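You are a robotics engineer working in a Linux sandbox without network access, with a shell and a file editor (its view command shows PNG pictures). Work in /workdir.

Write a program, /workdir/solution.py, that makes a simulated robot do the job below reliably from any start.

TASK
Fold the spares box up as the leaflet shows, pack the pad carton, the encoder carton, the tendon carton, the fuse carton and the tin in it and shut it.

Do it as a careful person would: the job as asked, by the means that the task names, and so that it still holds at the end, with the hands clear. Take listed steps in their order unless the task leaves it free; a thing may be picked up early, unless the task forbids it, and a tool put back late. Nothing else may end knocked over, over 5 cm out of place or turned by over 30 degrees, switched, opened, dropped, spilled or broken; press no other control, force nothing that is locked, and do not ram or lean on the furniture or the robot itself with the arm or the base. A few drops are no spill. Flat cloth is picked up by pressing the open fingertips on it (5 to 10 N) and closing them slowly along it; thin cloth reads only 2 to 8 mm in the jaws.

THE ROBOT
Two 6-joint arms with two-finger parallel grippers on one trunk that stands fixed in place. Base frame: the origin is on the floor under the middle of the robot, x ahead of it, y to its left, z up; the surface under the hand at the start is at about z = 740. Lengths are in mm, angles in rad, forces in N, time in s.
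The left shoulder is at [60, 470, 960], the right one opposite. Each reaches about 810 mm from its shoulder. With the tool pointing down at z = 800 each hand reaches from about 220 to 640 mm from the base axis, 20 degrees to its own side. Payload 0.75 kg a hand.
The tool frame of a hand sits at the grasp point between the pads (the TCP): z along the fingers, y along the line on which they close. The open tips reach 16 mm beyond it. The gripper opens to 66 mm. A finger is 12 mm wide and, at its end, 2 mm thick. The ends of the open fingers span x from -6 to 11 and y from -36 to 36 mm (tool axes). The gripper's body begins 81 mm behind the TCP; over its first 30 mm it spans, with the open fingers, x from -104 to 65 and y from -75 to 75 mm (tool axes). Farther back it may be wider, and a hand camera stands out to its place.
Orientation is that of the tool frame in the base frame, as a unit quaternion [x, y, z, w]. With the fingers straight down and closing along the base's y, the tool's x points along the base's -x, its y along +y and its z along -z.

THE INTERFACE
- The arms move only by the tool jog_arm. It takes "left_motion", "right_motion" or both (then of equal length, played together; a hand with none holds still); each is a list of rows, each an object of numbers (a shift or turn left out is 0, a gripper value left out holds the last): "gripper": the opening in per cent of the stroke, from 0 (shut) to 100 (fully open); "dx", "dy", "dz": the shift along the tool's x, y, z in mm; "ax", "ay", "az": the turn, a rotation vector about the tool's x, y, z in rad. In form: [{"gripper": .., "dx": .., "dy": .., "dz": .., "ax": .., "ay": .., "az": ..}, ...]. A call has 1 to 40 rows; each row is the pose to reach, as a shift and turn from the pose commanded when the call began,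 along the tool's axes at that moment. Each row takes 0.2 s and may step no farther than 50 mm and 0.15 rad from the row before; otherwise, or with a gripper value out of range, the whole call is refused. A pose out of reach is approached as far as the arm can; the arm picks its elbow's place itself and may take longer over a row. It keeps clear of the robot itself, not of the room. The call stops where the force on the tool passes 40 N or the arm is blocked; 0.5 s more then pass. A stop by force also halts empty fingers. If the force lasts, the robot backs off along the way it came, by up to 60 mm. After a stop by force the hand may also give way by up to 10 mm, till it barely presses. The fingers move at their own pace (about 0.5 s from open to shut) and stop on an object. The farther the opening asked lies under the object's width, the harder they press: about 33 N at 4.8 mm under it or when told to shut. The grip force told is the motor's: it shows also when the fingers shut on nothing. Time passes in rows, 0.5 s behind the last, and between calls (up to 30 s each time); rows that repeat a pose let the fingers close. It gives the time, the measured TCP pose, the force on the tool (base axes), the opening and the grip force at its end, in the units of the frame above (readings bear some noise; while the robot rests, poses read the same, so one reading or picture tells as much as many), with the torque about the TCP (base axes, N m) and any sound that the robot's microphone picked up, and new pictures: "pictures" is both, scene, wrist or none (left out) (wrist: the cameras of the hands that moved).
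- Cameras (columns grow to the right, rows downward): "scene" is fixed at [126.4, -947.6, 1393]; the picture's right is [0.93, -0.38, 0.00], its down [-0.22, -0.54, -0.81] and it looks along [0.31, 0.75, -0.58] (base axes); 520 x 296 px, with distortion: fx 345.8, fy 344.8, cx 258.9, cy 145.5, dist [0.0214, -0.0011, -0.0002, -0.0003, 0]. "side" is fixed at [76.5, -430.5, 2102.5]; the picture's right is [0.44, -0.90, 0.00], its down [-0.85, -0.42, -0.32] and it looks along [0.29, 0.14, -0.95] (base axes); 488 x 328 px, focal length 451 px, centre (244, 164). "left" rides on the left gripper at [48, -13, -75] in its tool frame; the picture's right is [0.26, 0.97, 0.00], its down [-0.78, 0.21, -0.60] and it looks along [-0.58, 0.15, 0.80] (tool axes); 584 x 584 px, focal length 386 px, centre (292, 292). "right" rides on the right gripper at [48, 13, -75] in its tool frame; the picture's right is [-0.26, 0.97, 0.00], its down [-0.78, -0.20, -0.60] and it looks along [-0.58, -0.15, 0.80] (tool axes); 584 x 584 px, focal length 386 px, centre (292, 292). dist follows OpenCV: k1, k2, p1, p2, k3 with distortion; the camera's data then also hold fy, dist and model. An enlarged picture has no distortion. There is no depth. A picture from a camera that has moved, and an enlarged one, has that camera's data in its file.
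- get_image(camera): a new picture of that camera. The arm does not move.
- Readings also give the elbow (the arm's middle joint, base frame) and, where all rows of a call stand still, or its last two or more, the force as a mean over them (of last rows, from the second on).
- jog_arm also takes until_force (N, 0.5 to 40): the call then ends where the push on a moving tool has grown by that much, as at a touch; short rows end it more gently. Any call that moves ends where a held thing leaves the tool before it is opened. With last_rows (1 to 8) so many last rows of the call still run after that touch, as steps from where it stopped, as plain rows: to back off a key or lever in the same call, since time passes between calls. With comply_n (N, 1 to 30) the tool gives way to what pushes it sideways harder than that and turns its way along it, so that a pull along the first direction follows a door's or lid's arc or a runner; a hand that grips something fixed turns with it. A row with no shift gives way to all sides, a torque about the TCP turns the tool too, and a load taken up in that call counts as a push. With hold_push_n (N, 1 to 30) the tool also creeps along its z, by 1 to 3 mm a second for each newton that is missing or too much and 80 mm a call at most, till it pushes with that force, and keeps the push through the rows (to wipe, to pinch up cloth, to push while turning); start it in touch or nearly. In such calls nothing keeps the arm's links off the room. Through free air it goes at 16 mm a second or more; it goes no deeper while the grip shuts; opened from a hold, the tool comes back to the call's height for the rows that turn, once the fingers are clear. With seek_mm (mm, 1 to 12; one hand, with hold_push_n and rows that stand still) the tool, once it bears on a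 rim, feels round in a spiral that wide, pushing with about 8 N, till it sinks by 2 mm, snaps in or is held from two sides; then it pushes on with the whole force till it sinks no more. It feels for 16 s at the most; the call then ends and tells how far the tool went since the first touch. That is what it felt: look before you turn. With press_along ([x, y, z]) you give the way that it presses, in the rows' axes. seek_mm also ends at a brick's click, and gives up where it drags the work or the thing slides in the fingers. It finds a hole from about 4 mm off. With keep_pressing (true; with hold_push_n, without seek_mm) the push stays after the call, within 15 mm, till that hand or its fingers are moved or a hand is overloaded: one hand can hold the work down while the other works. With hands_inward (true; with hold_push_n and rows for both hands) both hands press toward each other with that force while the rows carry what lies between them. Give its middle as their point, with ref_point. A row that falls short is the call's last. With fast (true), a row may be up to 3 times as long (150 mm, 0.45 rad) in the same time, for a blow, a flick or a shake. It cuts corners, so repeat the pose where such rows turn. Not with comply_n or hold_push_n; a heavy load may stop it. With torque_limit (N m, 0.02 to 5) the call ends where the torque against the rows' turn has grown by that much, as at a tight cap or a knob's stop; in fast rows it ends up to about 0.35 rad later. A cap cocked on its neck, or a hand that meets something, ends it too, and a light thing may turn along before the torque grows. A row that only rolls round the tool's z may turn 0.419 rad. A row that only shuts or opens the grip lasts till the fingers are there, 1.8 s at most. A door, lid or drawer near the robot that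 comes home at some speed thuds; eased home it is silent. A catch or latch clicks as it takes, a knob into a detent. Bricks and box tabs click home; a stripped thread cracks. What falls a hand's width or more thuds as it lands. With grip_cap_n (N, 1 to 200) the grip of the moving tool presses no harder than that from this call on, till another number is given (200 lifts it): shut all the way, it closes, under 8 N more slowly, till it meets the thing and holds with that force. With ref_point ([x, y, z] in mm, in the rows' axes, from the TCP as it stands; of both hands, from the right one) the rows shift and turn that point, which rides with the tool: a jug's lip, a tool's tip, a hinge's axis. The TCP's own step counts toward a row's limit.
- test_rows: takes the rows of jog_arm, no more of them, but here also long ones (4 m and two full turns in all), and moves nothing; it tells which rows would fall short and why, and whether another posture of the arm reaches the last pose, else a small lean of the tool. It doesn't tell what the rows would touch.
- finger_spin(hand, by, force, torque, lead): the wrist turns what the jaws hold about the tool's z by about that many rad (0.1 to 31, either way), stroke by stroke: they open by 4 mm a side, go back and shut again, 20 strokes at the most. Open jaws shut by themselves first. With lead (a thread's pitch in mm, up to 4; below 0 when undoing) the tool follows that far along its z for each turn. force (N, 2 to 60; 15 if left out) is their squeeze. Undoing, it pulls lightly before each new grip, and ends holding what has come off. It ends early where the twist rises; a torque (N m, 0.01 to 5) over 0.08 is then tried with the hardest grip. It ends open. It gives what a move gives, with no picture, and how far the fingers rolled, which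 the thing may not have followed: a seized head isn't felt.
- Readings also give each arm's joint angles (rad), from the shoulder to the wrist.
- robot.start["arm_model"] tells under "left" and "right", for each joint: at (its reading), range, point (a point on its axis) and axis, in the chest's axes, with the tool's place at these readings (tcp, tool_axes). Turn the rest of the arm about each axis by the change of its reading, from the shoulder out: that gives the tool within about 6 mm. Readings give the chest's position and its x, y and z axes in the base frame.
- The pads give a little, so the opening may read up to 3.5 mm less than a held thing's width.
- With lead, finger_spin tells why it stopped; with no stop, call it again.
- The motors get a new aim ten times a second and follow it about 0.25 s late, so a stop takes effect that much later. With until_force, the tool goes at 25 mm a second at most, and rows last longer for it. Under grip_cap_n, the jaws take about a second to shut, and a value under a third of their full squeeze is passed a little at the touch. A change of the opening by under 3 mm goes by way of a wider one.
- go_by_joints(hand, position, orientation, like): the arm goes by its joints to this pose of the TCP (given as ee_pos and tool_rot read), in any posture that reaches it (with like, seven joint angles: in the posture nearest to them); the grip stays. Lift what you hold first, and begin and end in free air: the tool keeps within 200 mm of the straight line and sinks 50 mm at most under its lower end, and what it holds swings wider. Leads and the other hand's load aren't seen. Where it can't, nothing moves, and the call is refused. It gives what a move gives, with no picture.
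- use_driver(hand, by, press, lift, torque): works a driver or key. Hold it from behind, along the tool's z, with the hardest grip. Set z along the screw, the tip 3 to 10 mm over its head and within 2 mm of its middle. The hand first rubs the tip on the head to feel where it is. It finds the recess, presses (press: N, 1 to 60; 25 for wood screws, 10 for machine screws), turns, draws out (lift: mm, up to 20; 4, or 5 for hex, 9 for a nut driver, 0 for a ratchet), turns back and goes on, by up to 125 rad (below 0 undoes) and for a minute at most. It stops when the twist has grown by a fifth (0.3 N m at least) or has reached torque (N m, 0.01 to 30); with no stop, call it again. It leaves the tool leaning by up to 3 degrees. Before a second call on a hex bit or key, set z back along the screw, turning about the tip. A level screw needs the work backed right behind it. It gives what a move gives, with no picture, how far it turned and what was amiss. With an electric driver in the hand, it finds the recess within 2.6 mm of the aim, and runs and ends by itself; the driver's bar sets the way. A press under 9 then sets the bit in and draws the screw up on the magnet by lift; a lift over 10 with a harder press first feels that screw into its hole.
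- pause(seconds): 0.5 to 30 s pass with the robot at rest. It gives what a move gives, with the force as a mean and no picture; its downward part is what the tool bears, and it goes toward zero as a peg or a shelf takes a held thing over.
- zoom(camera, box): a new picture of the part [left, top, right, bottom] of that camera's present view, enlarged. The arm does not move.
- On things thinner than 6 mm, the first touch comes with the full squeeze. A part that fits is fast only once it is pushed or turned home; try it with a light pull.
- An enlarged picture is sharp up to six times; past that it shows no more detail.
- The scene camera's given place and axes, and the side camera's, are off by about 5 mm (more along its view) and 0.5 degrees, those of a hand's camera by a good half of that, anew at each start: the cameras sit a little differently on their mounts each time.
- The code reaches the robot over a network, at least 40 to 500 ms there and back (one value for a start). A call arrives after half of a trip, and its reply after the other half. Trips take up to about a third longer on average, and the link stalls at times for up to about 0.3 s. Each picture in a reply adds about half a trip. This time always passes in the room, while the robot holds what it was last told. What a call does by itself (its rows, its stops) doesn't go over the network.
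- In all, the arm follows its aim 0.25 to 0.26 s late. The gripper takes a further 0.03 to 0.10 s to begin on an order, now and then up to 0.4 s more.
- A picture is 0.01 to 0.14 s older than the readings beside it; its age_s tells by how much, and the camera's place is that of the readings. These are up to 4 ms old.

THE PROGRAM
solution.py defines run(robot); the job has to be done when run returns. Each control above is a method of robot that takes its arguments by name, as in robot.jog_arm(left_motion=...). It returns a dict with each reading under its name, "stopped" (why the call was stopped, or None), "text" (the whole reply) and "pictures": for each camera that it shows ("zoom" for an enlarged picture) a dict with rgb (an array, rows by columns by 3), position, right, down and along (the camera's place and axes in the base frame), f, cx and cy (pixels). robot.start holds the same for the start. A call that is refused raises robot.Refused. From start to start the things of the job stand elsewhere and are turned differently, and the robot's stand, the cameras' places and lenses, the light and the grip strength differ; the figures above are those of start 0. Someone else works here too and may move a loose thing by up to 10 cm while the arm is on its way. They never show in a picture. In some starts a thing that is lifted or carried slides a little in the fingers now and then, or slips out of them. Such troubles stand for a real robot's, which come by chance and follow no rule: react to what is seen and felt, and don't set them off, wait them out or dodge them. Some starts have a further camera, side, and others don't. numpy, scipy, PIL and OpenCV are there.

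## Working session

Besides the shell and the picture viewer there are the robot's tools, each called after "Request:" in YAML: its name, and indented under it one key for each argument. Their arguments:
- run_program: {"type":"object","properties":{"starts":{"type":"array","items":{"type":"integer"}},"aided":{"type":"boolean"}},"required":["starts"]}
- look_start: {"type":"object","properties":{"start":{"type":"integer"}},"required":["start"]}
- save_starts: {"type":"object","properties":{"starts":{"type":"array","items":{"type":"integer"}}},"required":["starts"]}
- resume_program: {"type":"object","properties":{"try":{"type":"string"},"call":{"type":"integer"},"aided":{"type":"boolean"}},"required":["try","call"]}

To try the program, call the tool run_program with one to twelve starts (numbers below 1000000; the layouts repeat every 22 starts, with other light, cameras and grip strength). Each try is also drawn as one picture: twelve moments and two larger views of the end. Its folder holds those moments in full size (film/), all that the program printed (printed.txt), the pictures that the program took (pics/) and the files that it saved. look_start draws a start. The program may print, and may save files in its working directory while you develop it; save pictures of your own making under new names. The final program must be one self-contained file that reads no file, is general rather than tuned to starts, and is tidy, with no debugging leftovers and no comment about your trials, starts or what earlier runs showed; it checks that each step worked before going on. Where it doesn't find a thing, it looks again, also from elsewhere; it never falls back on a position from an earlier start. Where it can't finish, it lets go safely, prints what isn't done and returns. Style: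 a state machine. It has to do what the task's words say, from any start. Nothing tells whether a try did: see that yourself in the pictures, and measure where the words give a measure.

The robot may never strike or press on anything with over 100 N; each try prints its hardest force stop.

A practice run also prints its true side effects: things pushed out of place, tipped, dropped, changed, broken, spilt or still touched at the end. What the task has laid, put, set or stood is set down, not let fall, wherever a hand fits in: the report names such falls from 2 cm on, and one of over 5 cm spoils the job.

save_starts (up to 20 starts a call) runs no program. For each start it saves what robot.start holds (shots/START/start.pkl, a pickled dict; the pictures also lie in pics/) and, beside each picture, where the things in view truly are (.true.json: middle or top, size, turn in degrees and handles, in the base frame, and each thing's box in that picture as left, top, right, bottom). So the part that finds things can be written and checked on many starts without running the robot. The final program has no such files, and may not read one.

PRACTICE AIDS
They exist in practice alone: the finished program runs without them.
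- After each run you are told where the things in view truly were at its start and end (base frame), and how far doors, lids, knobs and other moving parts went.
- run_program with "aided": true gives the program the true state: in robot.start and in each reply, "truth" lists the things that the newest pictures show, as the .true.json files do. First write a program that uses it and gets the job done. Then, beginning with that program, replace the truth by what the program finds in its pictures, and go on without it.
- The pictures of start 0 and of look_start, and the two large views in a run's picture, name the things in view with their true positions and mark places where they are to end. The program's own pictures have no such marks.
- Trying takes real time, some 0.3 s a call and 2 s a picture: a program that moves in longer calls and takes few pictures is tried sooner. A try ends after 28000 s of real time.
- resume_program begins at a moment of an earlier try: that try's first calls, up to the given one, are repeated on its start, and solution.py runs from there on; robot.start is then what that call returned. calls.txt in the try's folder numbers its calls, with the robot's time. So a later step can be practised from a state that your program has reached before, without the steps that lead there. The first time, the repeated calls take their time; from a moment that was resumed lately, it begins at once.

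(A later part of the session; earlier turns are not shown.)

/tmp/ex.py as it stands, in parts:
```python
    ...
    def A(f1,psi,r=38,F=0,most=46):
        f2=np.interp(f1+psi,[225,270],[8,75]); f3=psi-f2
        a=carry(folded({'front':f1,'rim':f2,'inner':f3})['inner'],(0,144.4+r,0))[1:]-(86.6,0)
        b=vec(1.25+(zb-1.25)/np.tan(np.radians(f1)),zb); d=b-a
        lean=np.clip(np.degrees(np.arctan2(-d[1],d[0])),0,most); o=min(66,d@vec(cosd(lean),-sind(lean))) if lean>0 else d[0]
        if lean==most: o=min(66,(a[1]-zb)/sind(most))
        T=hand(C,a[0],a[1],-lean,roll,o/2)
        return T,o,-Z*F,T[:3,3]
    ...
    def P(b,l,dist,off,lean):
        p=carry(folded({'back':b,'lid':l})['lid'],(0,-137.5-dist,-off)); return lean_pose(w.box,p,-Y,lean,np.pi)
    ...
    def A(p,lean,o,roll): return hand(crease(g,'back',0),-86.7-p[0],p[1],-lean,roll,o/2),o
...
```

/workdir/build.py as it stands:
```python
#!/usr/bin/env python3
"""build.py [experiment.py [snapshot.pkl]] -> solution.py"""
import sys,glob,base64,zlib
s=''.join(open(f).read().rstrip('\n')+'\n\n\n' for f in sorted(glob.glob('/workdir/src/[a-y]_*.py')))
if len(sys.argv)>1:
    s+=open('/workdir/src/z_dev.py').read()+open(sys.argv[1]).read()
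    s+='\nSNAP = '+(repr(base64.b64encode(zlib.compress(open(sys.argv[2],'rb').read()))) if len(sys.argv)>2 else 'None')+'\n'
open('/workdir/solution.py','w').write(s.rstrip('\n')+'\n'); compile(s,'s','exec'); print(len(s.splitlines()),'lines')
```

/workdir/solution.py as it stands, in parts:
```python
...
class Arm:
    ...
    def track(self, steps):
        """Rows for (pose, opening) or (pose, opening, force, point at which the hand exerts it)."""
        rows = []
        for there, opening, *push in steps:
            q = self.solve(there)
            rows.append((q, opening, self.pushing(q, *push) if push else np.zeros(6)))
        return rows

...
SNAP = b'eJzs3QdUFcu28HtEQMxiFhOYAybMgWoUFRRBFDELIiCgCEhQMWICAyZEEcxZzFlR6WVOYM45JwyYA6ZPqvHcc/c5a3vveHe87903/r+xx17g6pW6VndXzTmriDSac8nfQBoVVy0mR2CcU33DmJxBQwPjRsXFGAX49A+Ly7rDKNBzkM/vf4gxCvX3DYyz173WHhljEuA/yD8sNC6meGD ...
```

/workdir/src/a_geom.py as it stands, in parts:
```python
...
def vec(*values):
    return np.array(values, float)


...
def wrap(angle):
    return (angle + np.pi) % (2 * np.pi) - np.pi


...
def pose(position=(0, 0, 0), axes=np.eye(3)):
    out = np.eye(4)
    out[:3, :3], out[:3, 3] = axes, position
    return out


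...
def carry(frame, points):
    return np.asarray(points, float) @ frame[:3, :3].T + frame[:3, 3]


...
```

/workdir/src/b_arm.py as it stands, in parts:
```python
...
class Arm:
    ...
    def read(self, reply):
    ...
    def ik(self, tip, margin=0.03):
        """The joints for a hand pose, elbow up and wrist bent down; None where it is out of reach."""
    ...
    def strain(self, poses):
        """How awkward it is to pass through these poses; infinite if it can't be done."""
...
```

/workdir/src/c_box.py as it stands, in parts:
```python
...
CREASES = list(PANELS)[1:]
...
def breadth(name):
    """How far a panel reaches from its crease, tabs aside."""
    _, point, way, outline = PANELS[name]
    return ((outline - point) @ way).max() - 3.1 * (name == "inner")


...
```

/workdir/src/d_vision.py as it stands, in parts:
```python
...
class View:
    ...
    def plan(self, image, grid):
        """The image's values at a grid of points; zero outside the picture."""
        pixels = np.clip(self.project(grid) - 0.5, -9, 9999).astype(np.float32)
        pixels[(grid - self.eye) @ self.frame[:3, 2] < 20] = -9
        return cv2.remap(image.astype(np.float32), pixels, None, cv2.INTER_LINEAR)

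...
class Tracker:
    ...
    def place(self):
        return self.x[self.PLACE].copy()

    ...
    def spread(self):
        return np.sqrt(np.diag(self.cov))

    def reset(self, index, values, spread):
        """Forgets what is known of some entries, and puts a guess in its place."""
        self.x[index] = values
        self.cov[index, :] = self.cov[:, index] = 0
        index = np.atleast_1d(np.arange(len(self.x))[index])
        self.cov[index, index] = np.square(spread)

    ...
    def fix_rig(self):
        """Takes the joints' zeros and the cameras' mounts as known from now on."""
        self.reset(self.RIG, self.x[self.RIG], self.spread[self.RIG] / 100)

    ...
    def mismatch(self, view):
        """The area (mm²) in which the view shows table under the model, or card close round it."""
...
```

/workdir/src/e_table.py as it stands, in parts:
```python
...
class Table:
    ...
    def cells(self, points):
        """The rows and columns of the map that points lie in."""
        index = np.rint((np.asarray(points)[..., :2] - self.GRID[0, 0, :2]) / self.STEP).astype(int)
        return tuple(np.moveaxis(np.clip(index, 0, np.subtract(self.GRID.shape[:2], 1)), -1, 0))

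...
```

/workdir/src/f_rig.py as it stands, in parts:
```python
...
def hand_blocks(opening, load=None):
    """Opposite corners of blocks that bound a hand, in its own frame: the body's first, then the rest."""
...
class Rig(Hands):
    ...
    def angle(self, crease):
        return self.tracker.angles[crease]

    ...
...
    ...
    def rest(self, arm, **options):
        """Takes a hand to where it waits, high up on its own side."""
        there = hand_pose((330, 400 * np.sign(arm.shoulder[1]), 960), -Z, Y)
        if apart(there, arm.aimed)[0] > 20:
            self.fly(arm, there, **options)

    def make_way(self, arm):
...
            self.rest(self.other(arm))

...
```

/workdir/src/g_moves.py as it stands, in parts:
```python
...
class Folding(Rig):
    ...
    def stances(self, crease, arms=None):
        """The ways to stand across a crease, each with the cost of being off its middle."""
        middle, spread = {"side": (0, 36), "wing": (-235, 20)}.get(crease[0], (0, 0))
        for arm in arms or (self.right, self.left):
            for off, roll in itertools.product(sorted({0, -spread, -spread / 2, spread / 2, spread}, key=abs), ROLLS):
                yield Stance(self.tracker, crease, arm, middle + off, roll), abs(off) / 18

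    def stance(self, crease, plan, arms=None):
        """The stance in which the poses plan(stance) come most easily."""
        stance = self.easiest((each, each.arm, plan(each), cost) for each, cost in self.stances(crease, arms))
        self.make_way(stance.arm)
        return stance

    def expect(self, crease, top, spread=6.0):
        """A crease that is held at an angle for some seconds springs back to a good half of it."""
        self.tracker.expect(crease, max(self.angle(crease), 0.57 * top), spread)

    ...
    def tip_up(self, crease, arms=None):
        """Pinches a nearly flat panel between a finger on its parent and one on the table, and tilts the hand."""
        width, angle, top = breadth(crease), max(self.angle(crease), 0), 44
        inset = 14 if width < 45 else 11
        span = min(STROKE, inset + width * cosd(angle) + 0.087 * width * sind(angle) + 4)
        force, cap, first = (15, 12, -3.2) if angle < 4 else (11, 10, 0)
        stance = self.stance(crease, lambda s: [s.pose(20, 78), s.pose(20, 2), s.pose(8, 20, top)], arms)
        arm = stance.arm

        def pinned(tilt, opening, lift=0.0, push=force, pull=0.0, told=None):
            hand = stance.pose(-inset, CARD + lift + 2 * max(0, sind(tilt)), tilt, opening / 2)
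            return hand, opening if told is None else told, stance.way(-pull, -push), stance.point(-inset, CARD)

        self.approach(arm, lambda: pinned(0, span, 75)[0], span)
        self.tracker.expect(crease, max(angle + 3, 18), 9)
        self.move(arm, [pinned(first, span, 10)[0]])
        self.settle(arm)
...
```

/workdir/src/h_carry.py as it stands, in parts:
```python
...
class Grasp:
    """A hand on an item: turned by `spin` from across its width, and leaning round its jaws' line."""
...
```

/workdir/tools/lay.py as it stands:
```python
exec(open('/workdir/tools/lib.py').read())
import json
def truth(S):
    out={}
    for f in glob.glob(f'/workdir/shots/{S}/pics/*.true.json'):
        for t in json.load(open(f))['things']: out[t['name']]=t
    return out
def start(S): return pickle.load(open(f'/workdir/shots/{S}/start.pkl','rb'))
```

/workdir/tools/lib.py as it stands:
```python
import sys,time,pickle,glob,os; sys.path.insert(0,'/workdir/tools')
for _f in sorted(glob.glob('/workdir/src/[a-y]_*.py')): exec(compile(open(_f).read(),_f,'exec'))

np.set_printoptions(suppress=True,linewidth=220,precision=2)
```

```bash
        arm.load = carry(np.linalg.inv(grasp.hand), np.vstack([item.top, item.top * (1, 1, 0)]))
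        self.move(arm, [grasp.at(item.place, 32)], speed=80)
        item.place, base = None, CARD * into_box
        self.fly(arm, grasp.at(place, 68 if into_box else 32), margin=11)
        self.check_load(grasp)
        self.settle(arm, 2)
        self.move(arm, [grasp.at(place, 26 if into_box else 10)], speed=70)
        self.settle(arm)
        self.move(arm, [grasp.at(place, base + 0.5)], speed=30)
        self.check_load(grasp)
        arm.load, item.place, item.base, item.packed = None, place, base, into_box
        self.grip(arm, min(STROKE, arm.width + (8 if into_box else 18)))
        self.lift(arm, 70)

    @staticmethod
    def check_load(grasp):
        if not -7 < grasp.arm.width - grasp.width < 8:
            grasp.arm.load = None
            raise Trouble(f"the {grasp.item.name} is not in the jaws")
E
cat > src/i_job.py <<'E'
# ---------------------------------------------------------------- the job

class GiveUp(Exception):
    """A step has failed too often."""


class Job(Carrying):
    """The state machine. Each state checks whether its step is done and, if not, works on it; it gives the next state."""

    STEPS = {
        "get_ready": "finding the blank and the things", "fold_sides": "the side walls", "fold_ears": "the ears",
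        "fold_front": "the front wall", "fold_lid_flaps": "the lid's wings and flap", "fold_back": "the back wall",
        "pack": "the packing", "shut": "shutting the lid",
    }

    def __init__(self, robot):
        super().__init__(robot)
        self.state = "get_ready"
        self.tries = collections.Counter()

    def run(self):
        lost = False
        try:
            while self.state:
                try:
                    if lost:
                        self.recover()
                    lost = False
                    self.state = getattr(self, self.state)()
                except Trouble as trouble:
                    print(f"Trouble with {self.STEPS[self.state]}: {trouble}.")
                    self.attempt(self.state, 8)
                    lost = True
            print("The box is folded, packed and shut.")
        except GiveUp:
            steps = list(self.STEPS.values())[list(self.STEPS).index(self.state):]
            print("Not done: " + "; ".join(steps) + ".")
        try:
            self.withdraw()
        except Trouble as trouble:
            print(f"The hands could not be drawn clear: {trouble}.")

    def attempt(self, step, limit):
        self.tries[step] += 1
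        if self.tries[step] > limit:
            raise GiveUp

    def withdraw(self):
        """Sets down what a hand carries, lets go of the card, and takes both hands up and away."""
        for arm in (self.left, self.right):
            if arm.told is None:
                self.anchor(arm)
            if arm.load is not None:
                height = carry(arm.pose, arm.load)[:, 2].min() - TABLE
                with contextlib.suppress(Trouble):
                    self.move(arm, [shifted(arm.pose, -Z * height)], speed=30, free=False, until_force=12)
                arm.load = None
            if clearance(arm.pose, hand_blocks(arm.width), self.obstacles(arm)) < 30:
                here = arm.pose
                self.follow(arm, [(here, min(STROKE, arm.width + 20 * (not arm.busy or arm.width > 1)))] * 3, grip_cap_n=200)
                for way in (Z * 70 - here[:3, 2] * 30, -here[:3, 2] * 80, Z * 50):
                    if arm.ik(shifted(here, way)) is not None:
                        self.move(arm, [shifted(here, way)], speed=70)
                        break
            arm.busy = False
        for arm in (self.left, self.right):
            self.rest(arm, margin=40)

    def recover(self):
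        self.withdraw()
        if self.state != "get_ready":
            self.survey()

    # ---- where the box is worked on

    def station(self, work):
        """The place at which the arms reach all they need to, and the fingers find the table beside the blank."""
        front = {"near side": 152, "tray": 100, "lid": 142}[work]
        return vec(max(357, self.table.front + front), min(-42, self.table.end - 228), 0)

    def misplaced(self, station):
        off = self.tracker.place - station
        return not (-12 < off[0] < 25 and -30 < off[1] < 14 and abs(off[2]) < 0.16)

    def zone(self, station):
        """The cells that the blank and the fingers beside it need, here, at the stations and on the way."""
        boxes = [blend(self.tracker.box, on_table(station), share) for share in np.linspace(0, 1, 9)]
        stations = [on_table(self.station(work)) for work in ("tray", "lid")]
        apron = [carry(box, [(-30, 190, 0), (30, 190, 0), (20, 228, 0), (-20, 228, 0)]) for box in stations]
        return self.table.footprint(boxes + stations) | self.table.paint(apron)

    def clear_table(self, station):
        """Sets aside one thing that is in the way; tells whether there was one."""
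        for item in self.items:
            if item.place is None:
                self.attempt(("search", item.name), 6)
                self.search(item)
        zone = self.zone(station)
        near = cv2.dilate(zone, kernel(7))
        blocking = [item for item in self.items if not item.packed and near[self.table.cells(item.points())].any()]
        for item in sorted(blocking, key=lambda item: (self.grasps(item) + [(np.inf,)])[0][0]):
            for margin in (11, 7):
                plan = self.park_plan(item, cv2.dilate(zone, kernel(margin)))
                if plan:
                    self.attempt(("park", item.name), 8)
                    self.transfer(item, lambda: plan, False)
                    return True
        return False

    def bring(self, station):
        """Does one move toward having the box at the station; tells whether one was needed."""
        if not self.misplaced(station) or self.tries[self.state, "slide"] > 3:
            return False
        if not self.clear_table(station):
            self.tries[self.state, "slide"] += 1
            for arm in (self.left, self.right):
                self.unhold(arm)
            self.inspect(self.slide(station))
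        return True

    def crease(self, name, least, stand, overfold=None):
        """Does one move toward a panel resting at `least` degrees; tells whether one was needed."""
        angle = self.angle(name)
        if angle >= least - 2.5 * self.tries[name, "over"]:
            return False
        self.attempt(name, 10)
        if angle < 16:
            arm = self.tip_up(name)
        elif angle < 57 or not overfold:
            arm = self.stand(name, stand)
        else:
            arm = self.overfold(name, overfold)
            self.tries[name, "over"] += 1
        self.inspect(arm)
        return True

    # ---- the states

    def get_ready(self):
        views = self.calibrate()
        for item in self.items:
            self.spot(item, views)
        return "fold_sides"

    def fold_sides(self):
        near, far = SIDES
        station = self.station("near side" if self.angle(near) < 40 else "tray")
        if max(map(self.angle, SIDES)) < 40:
            if not self.clear_table(station):
                supported = self.table.holds(carry(self.tracker.box, [(-140, y, 0) for y in (-40, 40)]), 8).all()
                self.crease(near if supported and self.angle(far) < 5 else far, 40, 135)
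            return self.state
        if self.bring(station) or any(self.crease(side, 81, 135, 148) for side in SIDES):
            return self.state
        return "fold_ears"

    def fold_ears(self):
        ears = [ear for ear in EARS if self.angle(ear) < 78 - 4 * self.tries[ear]]
        if not ears:
            self.unhold(self.right)
            return "fold_front"
        if self.bring(self.station("tray")):
            return self.state
        arm, helper = (self.left, self.right) if ears[0][2] > 0 else (self.right, self.left)
        self.unhold(arm)
        if not helper.busy:
            self.hold(helper, -122 * ears[0][2], 20, 7)
        self.attempt(ears[0], 4)
        self.fold_ear(arm, ears[0])
        self.inspect(arm)
        return self.state

    def fold_front(self):
        if self.angle("front") > 85 and self.angle("rim") + self.angle("inner") > 168:
            return "fold_lid_flaps"
        if self.bring(self.station("tray")):
            return self.state
        if self.angle("front") < 20 and self.angle("inner") < 14:
            self.attempt("inner", 6)
            self.tip_up("inner", [self.left])
        else:
            self.attempt("front", 7)
            if not self.right.busy:
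                self.hold(self.right, -38, 16, 8)
            if self.angle("front") < 20:
                self.lift_front()
            else:
                self.roll_front()
        self.inspect(self.left)
        return self.state

    def fold_lid_flaps(self):
        if (self.bring(self.station("lid")) or any(self.crease(wing, 87, 120, 162) for wing in WINGS)
                or self.crease("flap", 50, 105)):
            return self.state
        return "fold_back"

    def fold_back(self):
        if self.elevation() > 14:
            return "pack"
        if not self.bring(self.station("lid")):
            self.attempt("back", 4)
            self.raise_back()
            self.inspect(self.right)
        return self.state

    def pack(self):
        waiting = [item for item in self.items if not item.packed]
        if not waiting:
            return "shut" if self.check_contents() else self.state
        item = waiting[0]
        self.attempt(("pack", item.name), 8)
        if item.place is None:
            self.search(item)
        plan = self.pack_plan(item)
        into_box = plan is not None
        plan = plan or self.park_plan(item, cv2.dilate(self.zone(self.tracker.place), kernel(11)))
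        if plan:
            self.transfer(item, lambda: plan, into_box)
        return self.state

    def check_contents(self):
        """Looks into the box; tells whether all the things lie in it."""
        arm = self.left
        self.make_way(arm)
        self.tracker.loosen(6)
        steep = [q for q in self.viewpoints(arm, [self.tracker.box[:3, 3]], 60, (230, 300))
                 if np.linalg.norm((arm.fk(q) @ self.cameras[arm.name].mount - self.tracker.box)[:2, 3]) < 75]
        self.vantage(arm, steep, 0.2)
        view = self.look(arm)
        for item in self.items:
            item.place, quality = item.find([view], self.tracker.place[:2], 70, 2)
            if quality < 0.4:
                item.place, item.packed = None, False
        return all(item.packed for item in self.items)

    def shut(self):
        lid = self.angle("back") + self.angle("lid")
        if lid > 173 - 2 * self.tries["press"] and not self.right.busy:
            return None
        if lid > 164:
            self.attempt("press", 4)
            self.press_lid()
        elif self.right.busy:
            self.attempt("tuck", 6)
            self.tuck_flap()
        elif self.elevation() < 12:
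            return "fold_back"
        else:
            self.attempt("lift", 4)
            self.lift_lid()
        self.inspect(self.left)
        return self.state


def run(robot):
    Job(robot).run()
E
python3 - <<'E'
def sub(p,*pairs):
    s=open(p).read()
    for a,b in pairs:
        assert a in s,(p,a); s=s.replace(a,b)
    open(p,'w').write(s)
sub('/workdir/src/a_geom.py',("import copy\n","import collections\nimport contextlib\nimport copy\n"))
sub('/workdir/src/g_moves.py',("OutOfReach","Trouble"))
sub('/workdir/src/b_arm.py',("        self.load = None ","        self.busy = False               # whether it holds the box while the other hand works\n        self.load = None "))
sub('/workdir/src/c_box.py',("CREASES = list(PANELS)[1:]\n",'CREASES = list(PANELS)[1:]\nSIDES = [("side", -1), ("side", 1)]\nWINGS = [("wing", -1), ("wing", 1)]\nEARS = [("ear", 1, -1), ("ear", -1, -1), ("ear", 1, 1), ("ear", -1, 1)]\n'))
sub('/workdir/src/e_table.py',("        self.packed = False\n","        self.refuted = []               # places where it seemed to be but was not\n        self.packed = False\n"))
sub('/workdir/src/f_rig.py',('''    def obstacles(self, arm, but=None):
        """Points of all that stands up from the table, and of the other hand."""
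        other = self.other(arm)
        points = np.vstack([self.tracker.placed(*SURFACE), self.table.leaflet(),
                            carry(other.pose, block_points(hand_blocks(other.width), 4))]
                           + [item.points() for item in self.items if item.place is not None and item is not but])
''','''    def obstacles(self, arm, but=None, planning=False):
        """Points of all that stands up from the table, and of the other hand unless that can make way."""
        other = self.other(arm)
        points = [self.tracker.placed(*SURFACE), self.table.leaflet()]
        points += [item.points() for item in self.items if item.place is not None and item is not but]
        if other.busy or not planning:
            points.append(carry(other.pose, block_points(hand_blocks(other.width), 4)))
        points = np.vstack(points)
'''),('''        self.rest(self.other(arm))
''','''        if not self.other(arm).busy:
            self.rest(self.other(arm))
'''))
sub('/workdir/src/e_table.py',("*self.GRID.shape[:2]), np.uint8)\n","*self.GRID.shape[:2]), np.uint8)\n        self.bare = self.seen_bare > 0\n        self.front, self.end = 150.0, 450.0                     # x of its near edge, y of its left end\n        self.foot = np.full(self.GRID.shape[1], 600.0)          # x of the leaflet's foot, for each y\n"))
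E
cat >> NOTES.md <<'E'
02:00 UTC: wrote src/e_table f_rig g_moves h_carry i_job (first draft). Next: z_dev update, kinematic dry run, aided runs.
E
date
```

```text
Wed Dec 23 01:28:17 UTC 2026
```

```bash
cd /workdir; cat > src/z_dev.py <<'E'
# ---------------------------------------------------------------- DEV ONLY
import pickle, base64, zlib, traceback, time as _time
np.set_printoptions(suppress=True, linewidth=250, precision=1)
STOP_AT = None; VERBOSE = (); SNAP = None
TN={('side',1):'left side',('side',-1):'right side','inner':'inner wall','rim':'wall top','front':'front wall','back':'back wall','lid':'lid','flap':'lid flap',('wing',1):'left lid wing',('wing',-1):'right lid wing',
    ('ear',1,1):'left front ear',('ear',-1,1):'right front ear',('ear',1,-1):'left back ear',('ear',-1,-1):'right back ear'}
def short(c): return c if isinstance(c,str) else c[0][0]+''.join('+' if k>0 else '-' for k in c[1:])
def say(*a):
    with open('say.txt', 'a') as f: print(*a, file=f)

class Spy:
    def __init__(s, robot, n0=0):
        s._r = robot; s.start = robot.start; s.Refused = robot.Refused; s.n = n0; s.log = []; s.truth = {}; s.fresh = {}; s.t = 0; s.job = None; s.last = {}
        s.note(robot.start)
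    def note(s, r):
        s.fresh = {t['name'].replace('spares box ', ''): t for t in r.get('truth') or []}
        s.truth.update(s.fresh); s.t = r.get('time_s', s.t); s.last.update({k: v for k, v in r.items() if k not in ('pictures', 'truth')})
    def __getattr__(s, name):
        f = getattr(s._r, name)
        def g(**kw):
            r = f(**kw); s.n += 1; s.note(r)
            if r.get('stopped'): say('  STOP', s.n, r['stopped'][:150])
            for l in r['text'].split('\n'):
                if l.startswith('heard') or 'out of reach' in l: say('  ', s.n, l[:200])
            return r
        return g

class DevJob(Job):
    op = ''
    def truebox(g):
        b = g.robot.truth.get('spares box'); return vec(b['centre'][0], b['centre'][1], wrap(np.radians(b['yaw'] + 180))) if b else None
    def true_angles(g):
        return {c: g.robot.fresh[n]['now'] for c, n in TN.items() if 'now' in g.robot.fresh.get(n, {})}
    def status(g):
        T = g.true_angles(); A = g.tracker.angles; S = dict(zip(CREASES, np.degrees(g.tracker.spread[3:17]))); tb = g.truebox()
        s = ' '.join(f"{short(c)}={A[c]:.0f}" + (f"~{S[c]:.0f}" if S[c] > 2.5 else '') + (f"({T[c]:.0f})" if c in T and abs(T[c] - A[c]) > 1.5 else '') for c in CREASES if abs(A[c]) > 2.5 or abs(T.get(c, 0)) > 2.5)
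        tilt = g.robot.fresh.get('spares box', {}).get('tilt')
        return f"box {g.tracker.place * (1, 1, 57.3)}" + (f" err {(g.tracker.place - tb) * (1, 1, 57.3)}" if tb is not None else '') + (f' TILT {tilt}' if tilt and tilt > 1 else '') + ' ' + s
    def fit(g, views, search=True):
        before = g.tracker.x.copy(), g.tracker.cov.astype(np.float32); ok = super().fit(views, search); mis = [g.tracker.mismatch(v) for v in views]
        g.robot.log.append(dict(n=g.robot.n, views=[(v.camera, v.n, getattr(v, 'motors', None)) for v in views], search=search, before=before, after=g.tracker.x.copy(), mis=mis, truth=g.true_angles(), box=g.truebox(), op=g.op))
        say(f"   {g.robot.n} look {''.join(v.camera[0] for v in views)} mis={mis}", g.status()); return ok
    def view(g, arm=None, picture=None):
        v = super().view(arm, picture); v.n = 0 if picture else g.robot.n; return v
    def sight(g, arm, item):
        off = super().sight(arm, item); t = g.robot.truth.get(item.name)
        say(f"   {g.robot.n} sight {item.name} {item.place * (1, 1, 57.3)} base {item.base} off {off:.0f}", '' if not t else f"err {item.place[:2] - t['centre'][:2]} {(np.degrees(item.place[2]) - t['yaw'] + 90) % 180 - 90:.0f}"); return off
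    def tell(g, arm, tag=''):
        B = np.linalg.inv(g.tracker.box); p = B @ arm.pose; a = B @ arm.aimed; r = g.robot.last; b = g.robot.fresh.get('spares box', {})
        say(f"     {g.robot.n} {arm.name[0]} {tag} at {p[:3, 3]} d {(p - a)[:3, 3]} w={arm.width}/{arm.opening:.0f} g={r.get(arm.name + '_grasp_force')} |", ' '.join(f'{short(c)}={v:.0f}' for c, v in g.true_angles().items() if abs(v) > 2.5), b.get('centre', ''), b.get('tilt', ''))
    def play(g, arm, track, free=True, **options):
        try: super().play(arm, track, free, **options)
        finally:
            if g.op in VERBOSE or 'all' in VERBOSE: g.tell(arm, 'free' if free else '')
    def snap(g):
        d = {k: v for k, v in g.__dict__.items() if k not in ('robot', 'cameras', 'left', 'right', 'tracker', 'table', 'items')}
        items = [{k: v for k, v in i.__dict__.items() if k in ('place', 'base', 'packed', 'refuted')} for i in g.items]
        pickle.dump(dict(n=g.robot.n, own=d, items=items, start=g.robot.start0, **{k: getattr(g, k).__dict__ for k in ('left', 'right', 'tracker', 'table')}), open(f'snap_{g.robot.n:03d}_{g.state}.pkl', 'wb'))
        pickle.dump(g.robot.log, open('log.pkl', 'wb'))

def _state(name):
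    def f(g):
        g.snap()
        if STOP_AT and STOP_AT(g): raise SystemExit
        return getattr(Job, name)(g)
    return f
def _op(name):
    def f(g, *a, **k):
        say(f"{g.robot.n} t={g.robot.t:.0f} {g.state} {name}", *[x.name if hasattr(x, 'name') else x for x in a if not callable(x) and not isinstance(x, list)])
        old, g.op = g.op, name
        try: return getattr(Job, name)(g, *a, **k)
        except Trouble as e: say('  TROUBLE', g.robot.n, name, e); raise
        finally: g.op = old
    return f
for _n in Job.STEPS: setattr(DevJob, _n, _state(_n))
for _n in 'calibrate survey withdraw search transfer hold tip_up stand overfold slide fold_ear lift_front roll_front raise_back lift_lid tuck_flap press_lid check_contents'.split(): setattr(DevJob, _n, _op(_n))

def experiment(g): g.run()

def run(robot):
    st = pickle.loads(zlib.decompress(base64.b64decode(SNAP))) if SNAP else None
    spy = Spy(robot, st['n'] if st else 0); now = spy.start
    if st: spy.start = st['start']
    spy.start0 = {k: v for k, v in spy.start.items() if k not in ('truth', 'text')}
    spy.start0['pictures'] = {k: dict(p, rgb=np.zeros((584, 584, 3), np.uint8) if k in ('left', 'right') else None) for k, p in spy.start['pictures'].items()}
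    if not st: open('start0.z', 'wb').write(zlib.compress(pickle.dumps(spy.start0)))
    spy.start0['pictures'] = {k: dict(p, rgb=None) for k, p in spy.start0['pictures'].items()}
    if st: spy.start = dict(spy.start, pictures={k: dict(p, rgb=np.zeros((584, 584, 3), np.uint8)) for k, p in spy.start['pictures'].items()})
    g = DevJob(spy)
    if st:
        g.__dict__.update(st['own'])
        for k in ('left', 'right', 'tracker', 'table'): getattr(g, k).__dict__.update(st[k])
        for i, d in zip(g.items, st['items']): i.__dict__.update(d)
    t0 = _time.time()
    try: experiment(g)
    except SystemExit: pass
    except Exception: say('\n'.join(l for l in traceback.format_exc().split('\n') if '~~' not in l and '^^' not in l)[-900:])
    finally:
        g.snap(); say('END', g.robot.n, g.state, f't={g.robot.t:.0f} real={_time.time() - t0:.0f} cpu={_time.process_time():.0f}', g.status())
E
cat > b <<'E'
#!/bin/bash
# ./b ex/p.py [run call]
cd /workdir
if [ -n "$2" ]; then ./build.py $1 $(ls runs/$2*/snap_$(printf %03d $3)_*.pkl | head -1); else ./build.py $1; fi
E
mkdir -p old/ex && mv ex/* old/ex/; echo "" > ex/all.py
cat > tools/dry.py <<'E'
# kinematic dry run: dry.py [-v] layouts...
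exec(open('/workdir/tools/lay.py').read())
import traceback
V='-v' in sys.argv
class Fake:
    class Refused(Exception): pass
    def __init__(s,S): s.start=start(S)
class Dry(Job):
    rows=0; worst=0
    def note(g,*a):
        if V: print('  ',*a)
    def call(g,*a,**k): return {}
    def anchor(g,arm): arm.told=arm.tcp
    def play(g,arm,track,free=True,**o):
        arm.told=arm.tcp; g.rows+=len(track)+2.5; arm.goal,arm.opening,_=track[-1]; arm.motors=arm.goal.copy(); arm.width=max(arm.opening,2)
    def check_card(g,arm): pass
    def check_load(g,grasp): grasp.arm.width=grasp.width
    def look(g,arm):
        g.rows+=12; k=g.tracker; k.reset(k.BOX,k.x[k.BOX],WANTED[k.BOX]/2)
        for c in ('front','rim','inner'):
            if g.angle('rim')>30: k.expect('front',89.5,1); k.expect('rim',78,1); k.expect('inner',102,1)
        if g.op=='tuck_flap': k.expect('lid',80,1)
    def sight(g,arm,item): g.rows+=12; return 0
    def survey(g): pass
    def check_contents(g): return True
    def easiest(g,plans):
        plans=list(plans); c=super().easiest(plans); p=[p for p in plans if p[0] is c][0]; st=p[1].strain(p[2]); room=min(gap(h,BODY,g.obstacles(p[1],planning=True)) for h in p[2])
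        s=c[0] if isinstance(c,tuple) else c
        t=f"{g.op} {p[1].name[0]} {(s.crease,s.station,round(s.roll)) if isinstance(s,Stance) else ''} {c[1] if isinstance(c,tuple) else ''} strain {st:.1f} room {room:.0f}"
        g.note(t)
        if st>4 or room<8: g.odd.append(t)
        return c
    def transfer(g,item,plan,into):
        c,gr,pl=plan(); t=f"{item.name[:3]} {gr.arm.name[0]} lean {gr.cost*15:.0f} {np.round(item.place[:2])}->{np.round(pl[:2])} cost {c:.0f}"; g.note(t); g.moves+=1
        if c>12: g.odd.append(t)
        super().transfer(item,plan,into)
    def get_ready(g):
        st=g.robot.start; T=g.T; t=T['spares box']; k=g.tracker; k.reset(k.PLACE,(*t['centre'][:2],wrap(np.radians(t['yaw']+180))),(1,1,.005)); k.reset(k.RIG,0,np.r_[[1e-4]*12,[.1,.1,.1,1e-4,1e-4,1e-4]*2,[6,6,6,.008,.008,.008]])
        v=g.view(picture=st['pictures']['scene']); k.fit([v],False); g.table.note(v,k.box)
        for a in (g.left,g.right):
            try: g.table.note(g.view(a,st['pictures'][a.name]),k.box)
            except Trouble: pass
        k.fix_rig()
        for it in g.items: g.lay(it,vec(*T[it.name]['centre'][:2],np.radians(T[it.name]['yaw'])))
        for a in (g.right,g.left): g.rest(a,margin=60)
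        return 'fold_sides'
def _op(name):
    def f(g,*a,**k): g.op=name; return getattr(Job,name)(g,*a,**k)
    return f
for n in 'hold tip_up stand overfold slide fold_ear lift_front roll_front raise_back lift_lid tuck_flap press_lid'.split(): setattr(Dry,n,_op(n))
for S in [int(a) for a in sys.argv[1:] if a!='-v'] or range(22):
    g=Dry(Fake(S)); g.T=truth(S); g.odd=[]; g.moves=0; g.op=''; t0=time.time(); print('==',S,end=' ')
    try: g.run()
    except Exception: print(traceback.format_exc()[-700:])
    print(f'   t={g.rows/5:.0f} cpu={time.time()-t0:.0f} moves={g.moves}',' ; '.join(g.odd))
E
python3 tools/dry.py -v 14
```

```text
== 14    enc l lean 0 [333. 206.]->[360. 265.] cost 1
   fus l lean 0 [433. 133.]->[480. 205.] cost 1
   pad l lean 0 [352. 107.]->[540. 265.] cost 3
   tip_up r (('side', 1), 0, 3)  strain 0.0 room 60
 = np.linalg.inv(known + self.tracker.promise(model))[:len(WANTED), :len(WANTED)]
                                 ~~~~~~~~~~~~~~~~~~~~^^^^^^^
  File "/workdir/src/d_vision.py", line 286, in promise
    flat, panels, pixels, normals = self.outline(view)
                                    ~~~~~~~~~~~~^^^^^^
  File "/workdir/src/d_vision.py", line 263, in outline
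    mask = view.paint([carry(frames[name], panel[3] + Z * face * CARD / 2)
                       for name, panel in PANELS.items() for face in (-1, 1)])
  File "/workdir/src/d_vision.py", line 76, in paint
    mask = np.zeros(self.red.shape, np.uint8)
                    ^^^^^^^^
AttributeError: 'View' object has no attribute 'red'

   t=65 cpu=1 moves=3 
```

```bash
cd /workdir; sed -i 's/mask = np.zeros(self.red.shape, np.uint8)/mask = np.zeros(self.tones.shape[:2], np.uint8)/' src/d_vision.py; python3 tools/dry.py -v 14
```

```text
== 14    enc l lean 0 [333. 206.]->[360. 265.] cost 1
   fus l lean 0 [433. 133.]->[480. 205.] cost 1
   pad l lean 0 [352. 107.]->[540. 265.] cost 3
   tip_up r (('side', 1), 0, 3)  strain 0.0 room 60
   stand r (('side', 1), 0, 3) 135 strain 0.0 room 60
   slide r (('side', 1), -18.0, 3) 1 strain 1.6 room 51
   tip_up r (('side', -1), 0, 0)  strain 1.7 room 37
   stand r (('side', -1), -36, 0) 135 strain 1.5 room 13
   overfold r (('side', -1), 0, 0)  strain 1.0 room 37
   overfold r (('side', 1), 0, 3)  strain 1.3 room 31
   hold l   strain 0.0 room 55
   fold_ear r  3.141592653589793 strain 0.2 room 41
   fold_ear r  0.0 strain 1.8 room 22
   hold r   strain 0.0 room 60
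   fold_ear l  0.0 strain 3.5 room 41
   fold_ear l  3.141592653589793 strain 2.1 room 22
Trouble with the front wall: no hand can reach the work.
Trouble with the front wall: no hand can reach the work.
Trouble with the front wall: no hand can reach the work.
Trouble with the front wall: no hand can reach the work.
Trouble with the front wall: no hand can reach the work.
Trouble with the front wall: no hand can reach the work.
Not done: the front wall; the lid's wings and flap; the back wall; the packing; shutting the lid.
   t=315 cpu=5 moves=3 
```

```bash
cd /workdir; cat > tools/sub.py <<'E'
def sub(p,*pairs):
    p='/workdir/src/'+p+'.py' if '/' not in p else p
    s=open(p).read()
    for a,b in pairs:
        assert s.count(a)>=1,(p,a); s=s.replace(a,b)
    open(p,'w').write(s)
E
python3 - <<'E'
exec(open('/workdir/tools/sub.py').read())
sub('g_moves',("width, angle, top = breadth(crease), max(self.angle(crease), 0), 44","width, angle = breadth(crease), max(self.angle(crease), 0)"),
('''        stance = self.stance(crease, lambda s: [s.pose(20, 78), s.pose(20, 2), s.pose(8, 20, top)], arms)
        arm = stance.arm
''','''        stance, top = self.easiest(((s, top), s.arm, [s.pose(20, 78), s.pose(20, 2), s.pose(-inset, 4, top, 28)], cost + 44 - top)
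                                   for s, cost in self.stances(crease, arms) for top in range(44, 27, -2))
        arm = stance.arm
        self.make_way(arm)
'''))
E
python3 tools/dry.py -v 14 | tail -n +17
```

```text
   tip_up l ('inner', 0, 3) 38 strain 2.8 room 12
   hold r   strain 0.0 room 21
   lift_front l ('inner', 0, 0)  strain 0.1 room 21
   roll_front r   strain 0.4 room 21
   tip_up r (('wing', -1), -235, 0) 44 strain 0.9 room 55
   stand r (('wing', -1), -235, 0) 120 strain 1.0 room 60
   overfold r (('wing', -1), -235, 0)  strain 0.0 room 51
   tip_up r (('wing', 1), -215, 3) 42 strain 0.0 room 27
   stand r (('wing', 1), -235, 3) 120 strain 0.8 room 36
   overfold r (('wing', 1), -235, 3)  strain 1.0 room 16
   tip_up r ('flap', 0, 3) 44 strain 0.0 room 13
   stand r ('flap', 0, 3) 105 strain 0.0 room 43
   raise_back l ('front', 0, 0)  strain 0.2 room 59
   raise_back r ('flap', 0, 3)  strain 0.2 room 59
   pad l lean 28 [540. 265.]->[329. -82.] cost 5
   enc l lean 36 [360. 265.]->[390. -92.] cost 5
   ten l lean 10 [562. 183.]->[329.  -9.] cost 4
   fus l lean 10 [480. 205.]->[390.   1.] cost 4
   tin l lean 43 [636. 120.]->[390. -41.] cost 8
   lift_lid l ('front', 0, 0)  strain 0.0 room 60
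   lift_lid r ('back', 0, 3)  strain 0.2 room 26
   tuck_flap l ('front', 0, 0)  strain 0.0 room 19
   press_lid l ('front', 0, 0)  strain 0.2 room 49
The box is folded, packed and shut.
   t=772 cpu=11 moves=8 
```

```bash
cd /workdir; export OMP_NUM_THREADS=1 OPENBLAS_NUM_THREADS=1; (python3 tools/dry.py 0 1 2 3 4 5 6 7 8 9 10 > /tmp/d1.txt &  python3 tools/dry.py 11 12 13 15 16 17 18 19 20 21 > /tmp/d2.txt; wait); cat /tmp/d1.txt /tmp/d2.txt | uniq | cut -c1-700
```

```text
== 0 The box is folded, packed and shut.
   t=792 cpu=12 moves=9 stand r (('side', 1), -36, 3) 135 strain 2.0 room 8
== 1 The box is folded, packed and shut.
   t=766 cpu=12 moves=7 stand r (('side', 1), -36, 3) 135 strain 2.0 room 8
== 2 The box is folded, packed and shut.
   t=766 cpu=12 moves=8 stand r (('side', 1), -36, 3) 135 strain 2.0 room 8
== 3 The box is folded, packed and shut.
   t=787 cpu=12 moves=8 stand r (('side', 1), -36, 3) 135 strain 2.1 room 8
== 4 Trouble with the side walls: no hand can reach the work.
Trouble with the side walls: no hand can reach the work.
Not done: the side walls; the ears; the front wall; the lid's wings and flap; the back wall; the packing; shutting the lid.
   t=36 cpu=2 moves=2 
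== 5 The box is folded, packed and shut.
   t=823 cpu=14 moves=8 
== 6 The box is folded, packed and shut.
   t=790 cpu=11 moves=9 
== 7 The box is folded, packed and shut.
   t=766 cpu=11 moves=8 stand r (('side', 1), -36, 3) 135 strain 2.1 room 8
== 8 The box is folded, packed and shut.
   t=866 cpu=13 moves=10 
== 9 The box is folded, packed and shut.
   t=785 cpu=10 moves=8 stand r (('side', 1), -36, 3) 135 strain 2.1 room 8
== 10 The box is folded, packed and shut.
   t=778 cpu=10 moves=8 ten l lean 10 [413. 146.]->[600. 175.] cost 19 ; stand r (('side', 1), -36, 3) 135 strain 2.1 room 8
== 11 The box is folded, packed and shut.
   t=782 cpu=13 moves=8 stand r (('side', 1), -36, 3) 135 strain 2.1 room 8
== 12 The box is folded, packed and shut.
   t=794 cpu=10 moves=9 
== 13 The box is folded, packed and shut.
   t=792 cpu=12 moves=9 
== 15 The box is folded, packed and shut.
   t=796 cpu=13 moves=9 stand r (('side', 1), -36, 3) 135 strain 2.0 room 8
== 16 Not done: the packing; shutting the lid.
   t=642 cpu=11 moves=3 stand r (('side', 1), -36, 3) 135 strain 2.0 room 8
== 17 The box is folded, packed and shut.
   t=758 cpu=9 moves=6 stand r (('side', 1), -36, 3) 135 strain 2.0 room 8
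== 18 Not done: the packing; shutting the lid.
   t=639 cpu=11 moves=3 stand r (('side', 1), -36, 3) 135 strain 2.1 room 8
== 19 The box is folded, packed and shut.
   t=747 cpu=9 moves=7 stand r (('side', 1), -36, 3) 135 strain 2.0 room 8
== 20 The box is folded, packed and shut.
   t=818 cpu=12 moves=10 stand r (('side', 1), -36, 3) 135 strain 2.0 room 8
== 21 The box is folded, packed and shut.
   t=754 cpu=9 moves=7 stand r (('side', 1), -36, 3) 135 strain 2.0 room 8
```

```bash
cd /workdir; export OMP_NUM_THREADS=1 OPENBLAS_NUM_THREADS=1; cat > /tmp/q.py <<'E'
import sys; sys.argv=['x','99']
exec(open('/workdir/tools/dry.py').read().split("for S in [int")[0])
for S,name in ((16,3),(18,4),(9,2),(12,4),(15,4),(8,4)):
    g=Dry(Fake(S)); g.T=truth(S); g.odd=[]; g.op=''; g.get_ready(); it=g.items[name]; print(S,it.name,it.place*[1,1,57.3],g.table.foot[g.table.cells(it.place)[1]+np.arange(-8,9,2)])
    out=[]
    for arm in (g.left,g.right):
        obs=g.obstacles(arm,it,planning=True)
        for spin in (range(0,360,15) if it.round else (0,90,180,270)):
            for lean in LEANS:
                gr=Grasp(arm,it,spin,lean); P=[gr.at(it.place,h) for h in (0,65)]; st=arm.strain(P)
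                if st<50: out.append((round(st+gr.cost,1),arm.name[0],spin,lean,round(min(gap(h,hand_blocks(gr.wide),obs) for h in P))))
    print(sorted(out)[:8])
E
python3 /tmp/q.py; python3 tools/dry.py -v 16 18 | grep -v "strain"
```

```text
16 fuse carton [689. 152.  33.] [670. 900. 900. 900. 900. 900. 900. 900. 900.]
[]
18 tin [660. 116. -15.] [900. 900. 900. 900. 900. 900. 900. 900. 900.]
[(np.float64(4.6), 'l', 0, -43, -1), (np.float64(4.6), 'l', 330, -43, 7), (np.float64(4.9), 'l', 0, -49, -7), (np.float64(4.9), 'l', 345, -43, 6), (np.float64(5.0), 'l', 330, -49, 5), (np.float64(5.1), 'l', 180, 49, -7), (np.float64(5.2), 'l', 180, 43, -5), (np.float64(5.3), 'l', 150, 43, 7)]
9 tendon carton [711.   259.   135.01] [900. 900. 900. 900. 900. 900. 900. 900. 900.]
[(np.float64(4.2), 'l', 0, 49, 60), (np.float64(4.3), 'l', 180, -49, 60), (np.float64(4.6), 'l', 0, 43, 60), (np.float64(4.6), 'l', 180, -43, 60)]
12 tin [639.  80.  49.] [900. 900. 900. 900. 900. 900. 900. 900. 900.]
[(np.float64(4.7), 'l', 75, 49, -3), (np.float64(4.7), 'l', 120, 49, -1), (np.float64(4.7), 'l', 255, -49, -7), (np.float64(4.7), 'l', 285, -43, 1), (np.float64(4.8), 'l', 270, -43, 0), (np.float64(4.8), 'l', 300, -49, -6), (np.float64(6.1), 'l', 285, -49, -6), (np.float64(6.5), 'l', 105, 43, 2)]
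15 tin [ 607.    -98.   -127.01] [680. 680. 680. 680. 685. 685. 685. 685. 685.]
[(np.float64(3.0), 'r', 150, -36, 59), (np.float64(3.0), 'r', 165, -36, 51), (np.float64(3.1), 'r', 180, -36, 44), (np.float64(3.3), 'r', 135, -43, 60), (np.float64(3.4), 'r', 180, -43, 45), (np.float64(3.4), 'r', 315, 43, 60), (np.float64(3.4), 'r', 315, 49, 60), (np.float64(3.5), 'r', 135, -49, 60)]
8 tin [597.   -19.   109.01] [715. 715. 720. 720. 725. 725. 730. 730. 730.]
[(np.float64(4.9), 'r', 90, 49, -11), (np.float64(4.9), 'r', 270, -49, -4), (np.float64(4.9), 'r', 285, -43, 12), (np.float64(4.9), 'r', 300, -43, 25), (np.float64(5.9), 'r', 300, -49, 19), (np.float64(6.4), 'r', 120, 43, 25), (np.float64(6.6), 'r', 120, 49, 19), (np.float64(7.2), 'r', 105, 43, -1)]
   pad l lean 28 [316. 250.]->[359. -82.] cost 6
   enc l lean 36 [524. 183.]->[420. -92.] cost 6
   ten l lean 10 [423. 242.]->[359.  -9.] cost 2
Not done: the packing; shutting the lid.
== 18    fus l lean 0 [299. 157.]->[285. 220.] cost 4
   pad r lean 43 [453.  40.]->[ 570. -395.] cost 5
   pad r lean 0 [ 570. -395.]->[364. -82.] cost 0
Not done: the packing; shutting the lid.
```

```bash
cd /workdir; export OMP_NUM_THREADS=1 OPENBLAS_NUM_THREADS=1; cat > /tmp/q.py <<'E'
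import sys; sys.argv=['x','99']
exec(open('/workdir/tools/dry.py').read().split("for S in [int")[0])
for S,name in ((16,3),(18,1),(18,2)):
    g=Dry(Fake(S)); g.T=truth(S); g.odd=[]; g.op=''; g.get_ready(); it=g.items[name]; print(S,it.name,it.place*[1,1,57.3],g.left.shoulder,g.left.upper,g.left.fore)
    for arm in (g.left,g.right):
        obs=g.obstacles(arm,it,planning=True)
        for spin in (0,90,180,270):
            for lean in LEANS[5:]:
                gr=Grasp(arm,it,spin,lean); P=[gr.at(it.place,h) for h in (0,65)]; sp=np.linalg.norm(carry(P[0],-Z*216)-arm.shoulder)
                if sp<612: print(arm.name,spin,lean,round(sp),[arm.ik(p,0) for p in P],round(min(gap(h,hand_blocks(gr.wide),obs) for h in P)))
E
python3 /tmp/q.py
```

```text
16 fuse carton [689. 152.  33.] [ 60.1 470.  959.8] 305.8697925588599 300.04034728682745
left 90 36 602 [None, array([0.36, 1.19, 0.49, 0.43, 0.98, 2.35])] 22
left 90 43 588 [array([0.34, 1.22, 0.71, 0.7 , 0.7 , 2.07]), array([0.34, 1.09, 0.74, 0.63, 0.78, 2.15])] 22
left 90 49 578 [array([0.33, 1.19, 0.82, 0.95, 0.61, 1.82]), array([0.33, 1.06, 0.87, 0.85, 0.67, 1.93])] 22
left 270 -36 602 [None, None] 22
left 270 -43 588 [None, array([ 0.35,  1.11,  0.69,  0.61,  0.8 , -0.96])] 22
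left 270 -49 578 [array([ 0.33,  1.2 ,  0.79,  0.91,  0.63, -1.28]), array([ 0.33,  1.06,  0.83,  0.82,  0.69, -1.17])] 22
18 encoder carton [ 539.    115.   -148.01] [ 59.8 470.1 960. ] 305.84849190407976 300.03443135746943
left 0 28 568 [array([ 0.81,  1.07,  0.91, -0.54,  1.12, -1.55]), array([ 0.81,  0.96,  0.9 , -0.51,  1.22, -1.62])] 14
left 0 36 564 [array([ 0.85,  1.08,  0.94, -0.7 ,  1.12, -1.42]), array([ 0.85,  0.96,  0.95, -0.67,  1.2 , -1.5 ])] 8
left 0 43 563 [array([ 0.88,  1.1 ,  0.96, -0.84,  1.14, -1.31]), array([ 0.88,  0.97,  0.98, -0.81,  1.21, -1.39])] -2
left 0 49 563 [array([ 0.91,  1.13,  0.95, -0.95,  1.17, -1.22]), array([ 0.91,  0.99,  1.  , -0.92,  1.23, -1.31])] -11
left 90 -28 506 [array([ 0.57,  0.85,  1.34,  0.4 ,  0.54, -0.75]), array([ 0.57,  0.73,  1.33,  0.33,  0.66, -0.66])] 32
left 90 -36 485 [array([ 0.55,  0.82,  1.47,  0.78,  0.38, -1.13]), array([ 0.55,  0.69,  1.47,  0.6 ,  0.48, -0.93])] 33
left 90 -43 469 [array([ 0.53,  0.82,  1.55,  1.33,  0.33, -1.68]), array([ 0.53,  0.67,  1.57,  1.01,  0.39, -1.34])] 33
left 90 -49 458 [array([ 0.51,  0.82,  1.61,  1.79,  0.38, -2.15]), array([ 0.51,  0.67,  1.64,  1.46,  0.37, -1.79])] 34
left 180 -28 568 [array([ 0.79,  1.07,  0.9 , -0.53,  1.12,  1.57]), array([ 0.79,  0.96,  0.89, -0.51,  1.23,  1.51])] 14
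left 180 -36 564 [array([ 0.84,  1.07,  0.94, -0.7 ,  1.12,  1.71]), array([ 0.84,  0.96,  0.94, -0.67,  1.21,  1.63])] 12
left 180 -43 563 [array([ 0.87,  1.09,  0.95, -0.84,  1.14,  1.82]), array([ 0.87,  0.97,  0.97, -0.81,  1.21,  1.73])] 2
left 180 -49 563 [array([ 0.9 ,  1.12,  0.96, -0.95,  1.17,  1.9 ]), array([ 0.9 ,  0.99,  0.99, -0.92,  1.23,  1.82])] -5
left 270 28 506 [array([0.56, 0.84, 1.37, 0.42, 0.52, 2.37]), array([0.56, 0.72, 1.37, 0.35, 0.64, 2.46])] 32
left 270 36 485 [array([0.54, 0.82, 1.49, 0.83, 0.37, 1.96]), array([0.54, 0.68, 1.5 , 0.63, 0.47, 2.17])] 33
left 270 43 469 [array([0.52, 0.82, 1.58, 1.39, 0.33, 1.39]), array([0.52, 0.67, 1.59, 1.06, 0.38, 1.74])] 33
left 270 49 458 [array([0.51, 0.83, 1.63, 1.83, 0.39, 0.94]), array([0.51, 0.67, 1.66, 1.51, 0.37, 1.28])] 34
18 tendon carton [578.    31.   -95.01] [ 59.8 470.1 960. ] 305.84849190407976 300.03443135746943
left 0 -43 610 [None, None] 3
left 0 -49 606 [None, None] -3
left 90 -28 602 [None, None] 11
left 90 -36 584 [array([ 0.82,  1.18,  0.71, -0.56,  0.84,  1.03]), array([ 0.82,  1.07,  0.71, -0.51,  0.93,  0.96])] 9
left 90 -43 571 [array([ 0.85,  1.14,  0.86, -0.79,  0.72,  1.26]), array([ 0.85,  1.01,  0.88, -0.72,  0.79,  1.16])] 1
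left 90 -49 562 [array([ 0.86,  1.12,  0.95, -1.03,  0.66,  1.5 ]), array([ 0.86,  0.99,  0.99, -0.93,  0.72,  1.37])] -7
left 180 43 610 [None, None] 6
left 180 49 606 [None, None] 2
left 270 28 602 [None, array([ 0.8 ,  1.18,  0.46, -0.34,  1.14, -2.34])] 11
left 270 36 584 [array([ 0.83,  1.17,  0.76, -0.58,  0.81, -2.08]), array([ 0.83,  1.05,  0.77, -0.53,  0.9 , -2.16])] 5
left 270 43 571 [array([ 0.85,  1.13,  0.89, -0.82,  0.7 , -1.85]), array([ 0.85,  1.  ,  0.92, -0.74,  0.78, -1.95])] -7
left 270 49 562 [array([ 0.87,  1.12,  0.97, -1.06,  0.66, -1.61]), array([ 0.87,  0.99,  1.01, -0.96,  0.71, -1.74])] -18
```

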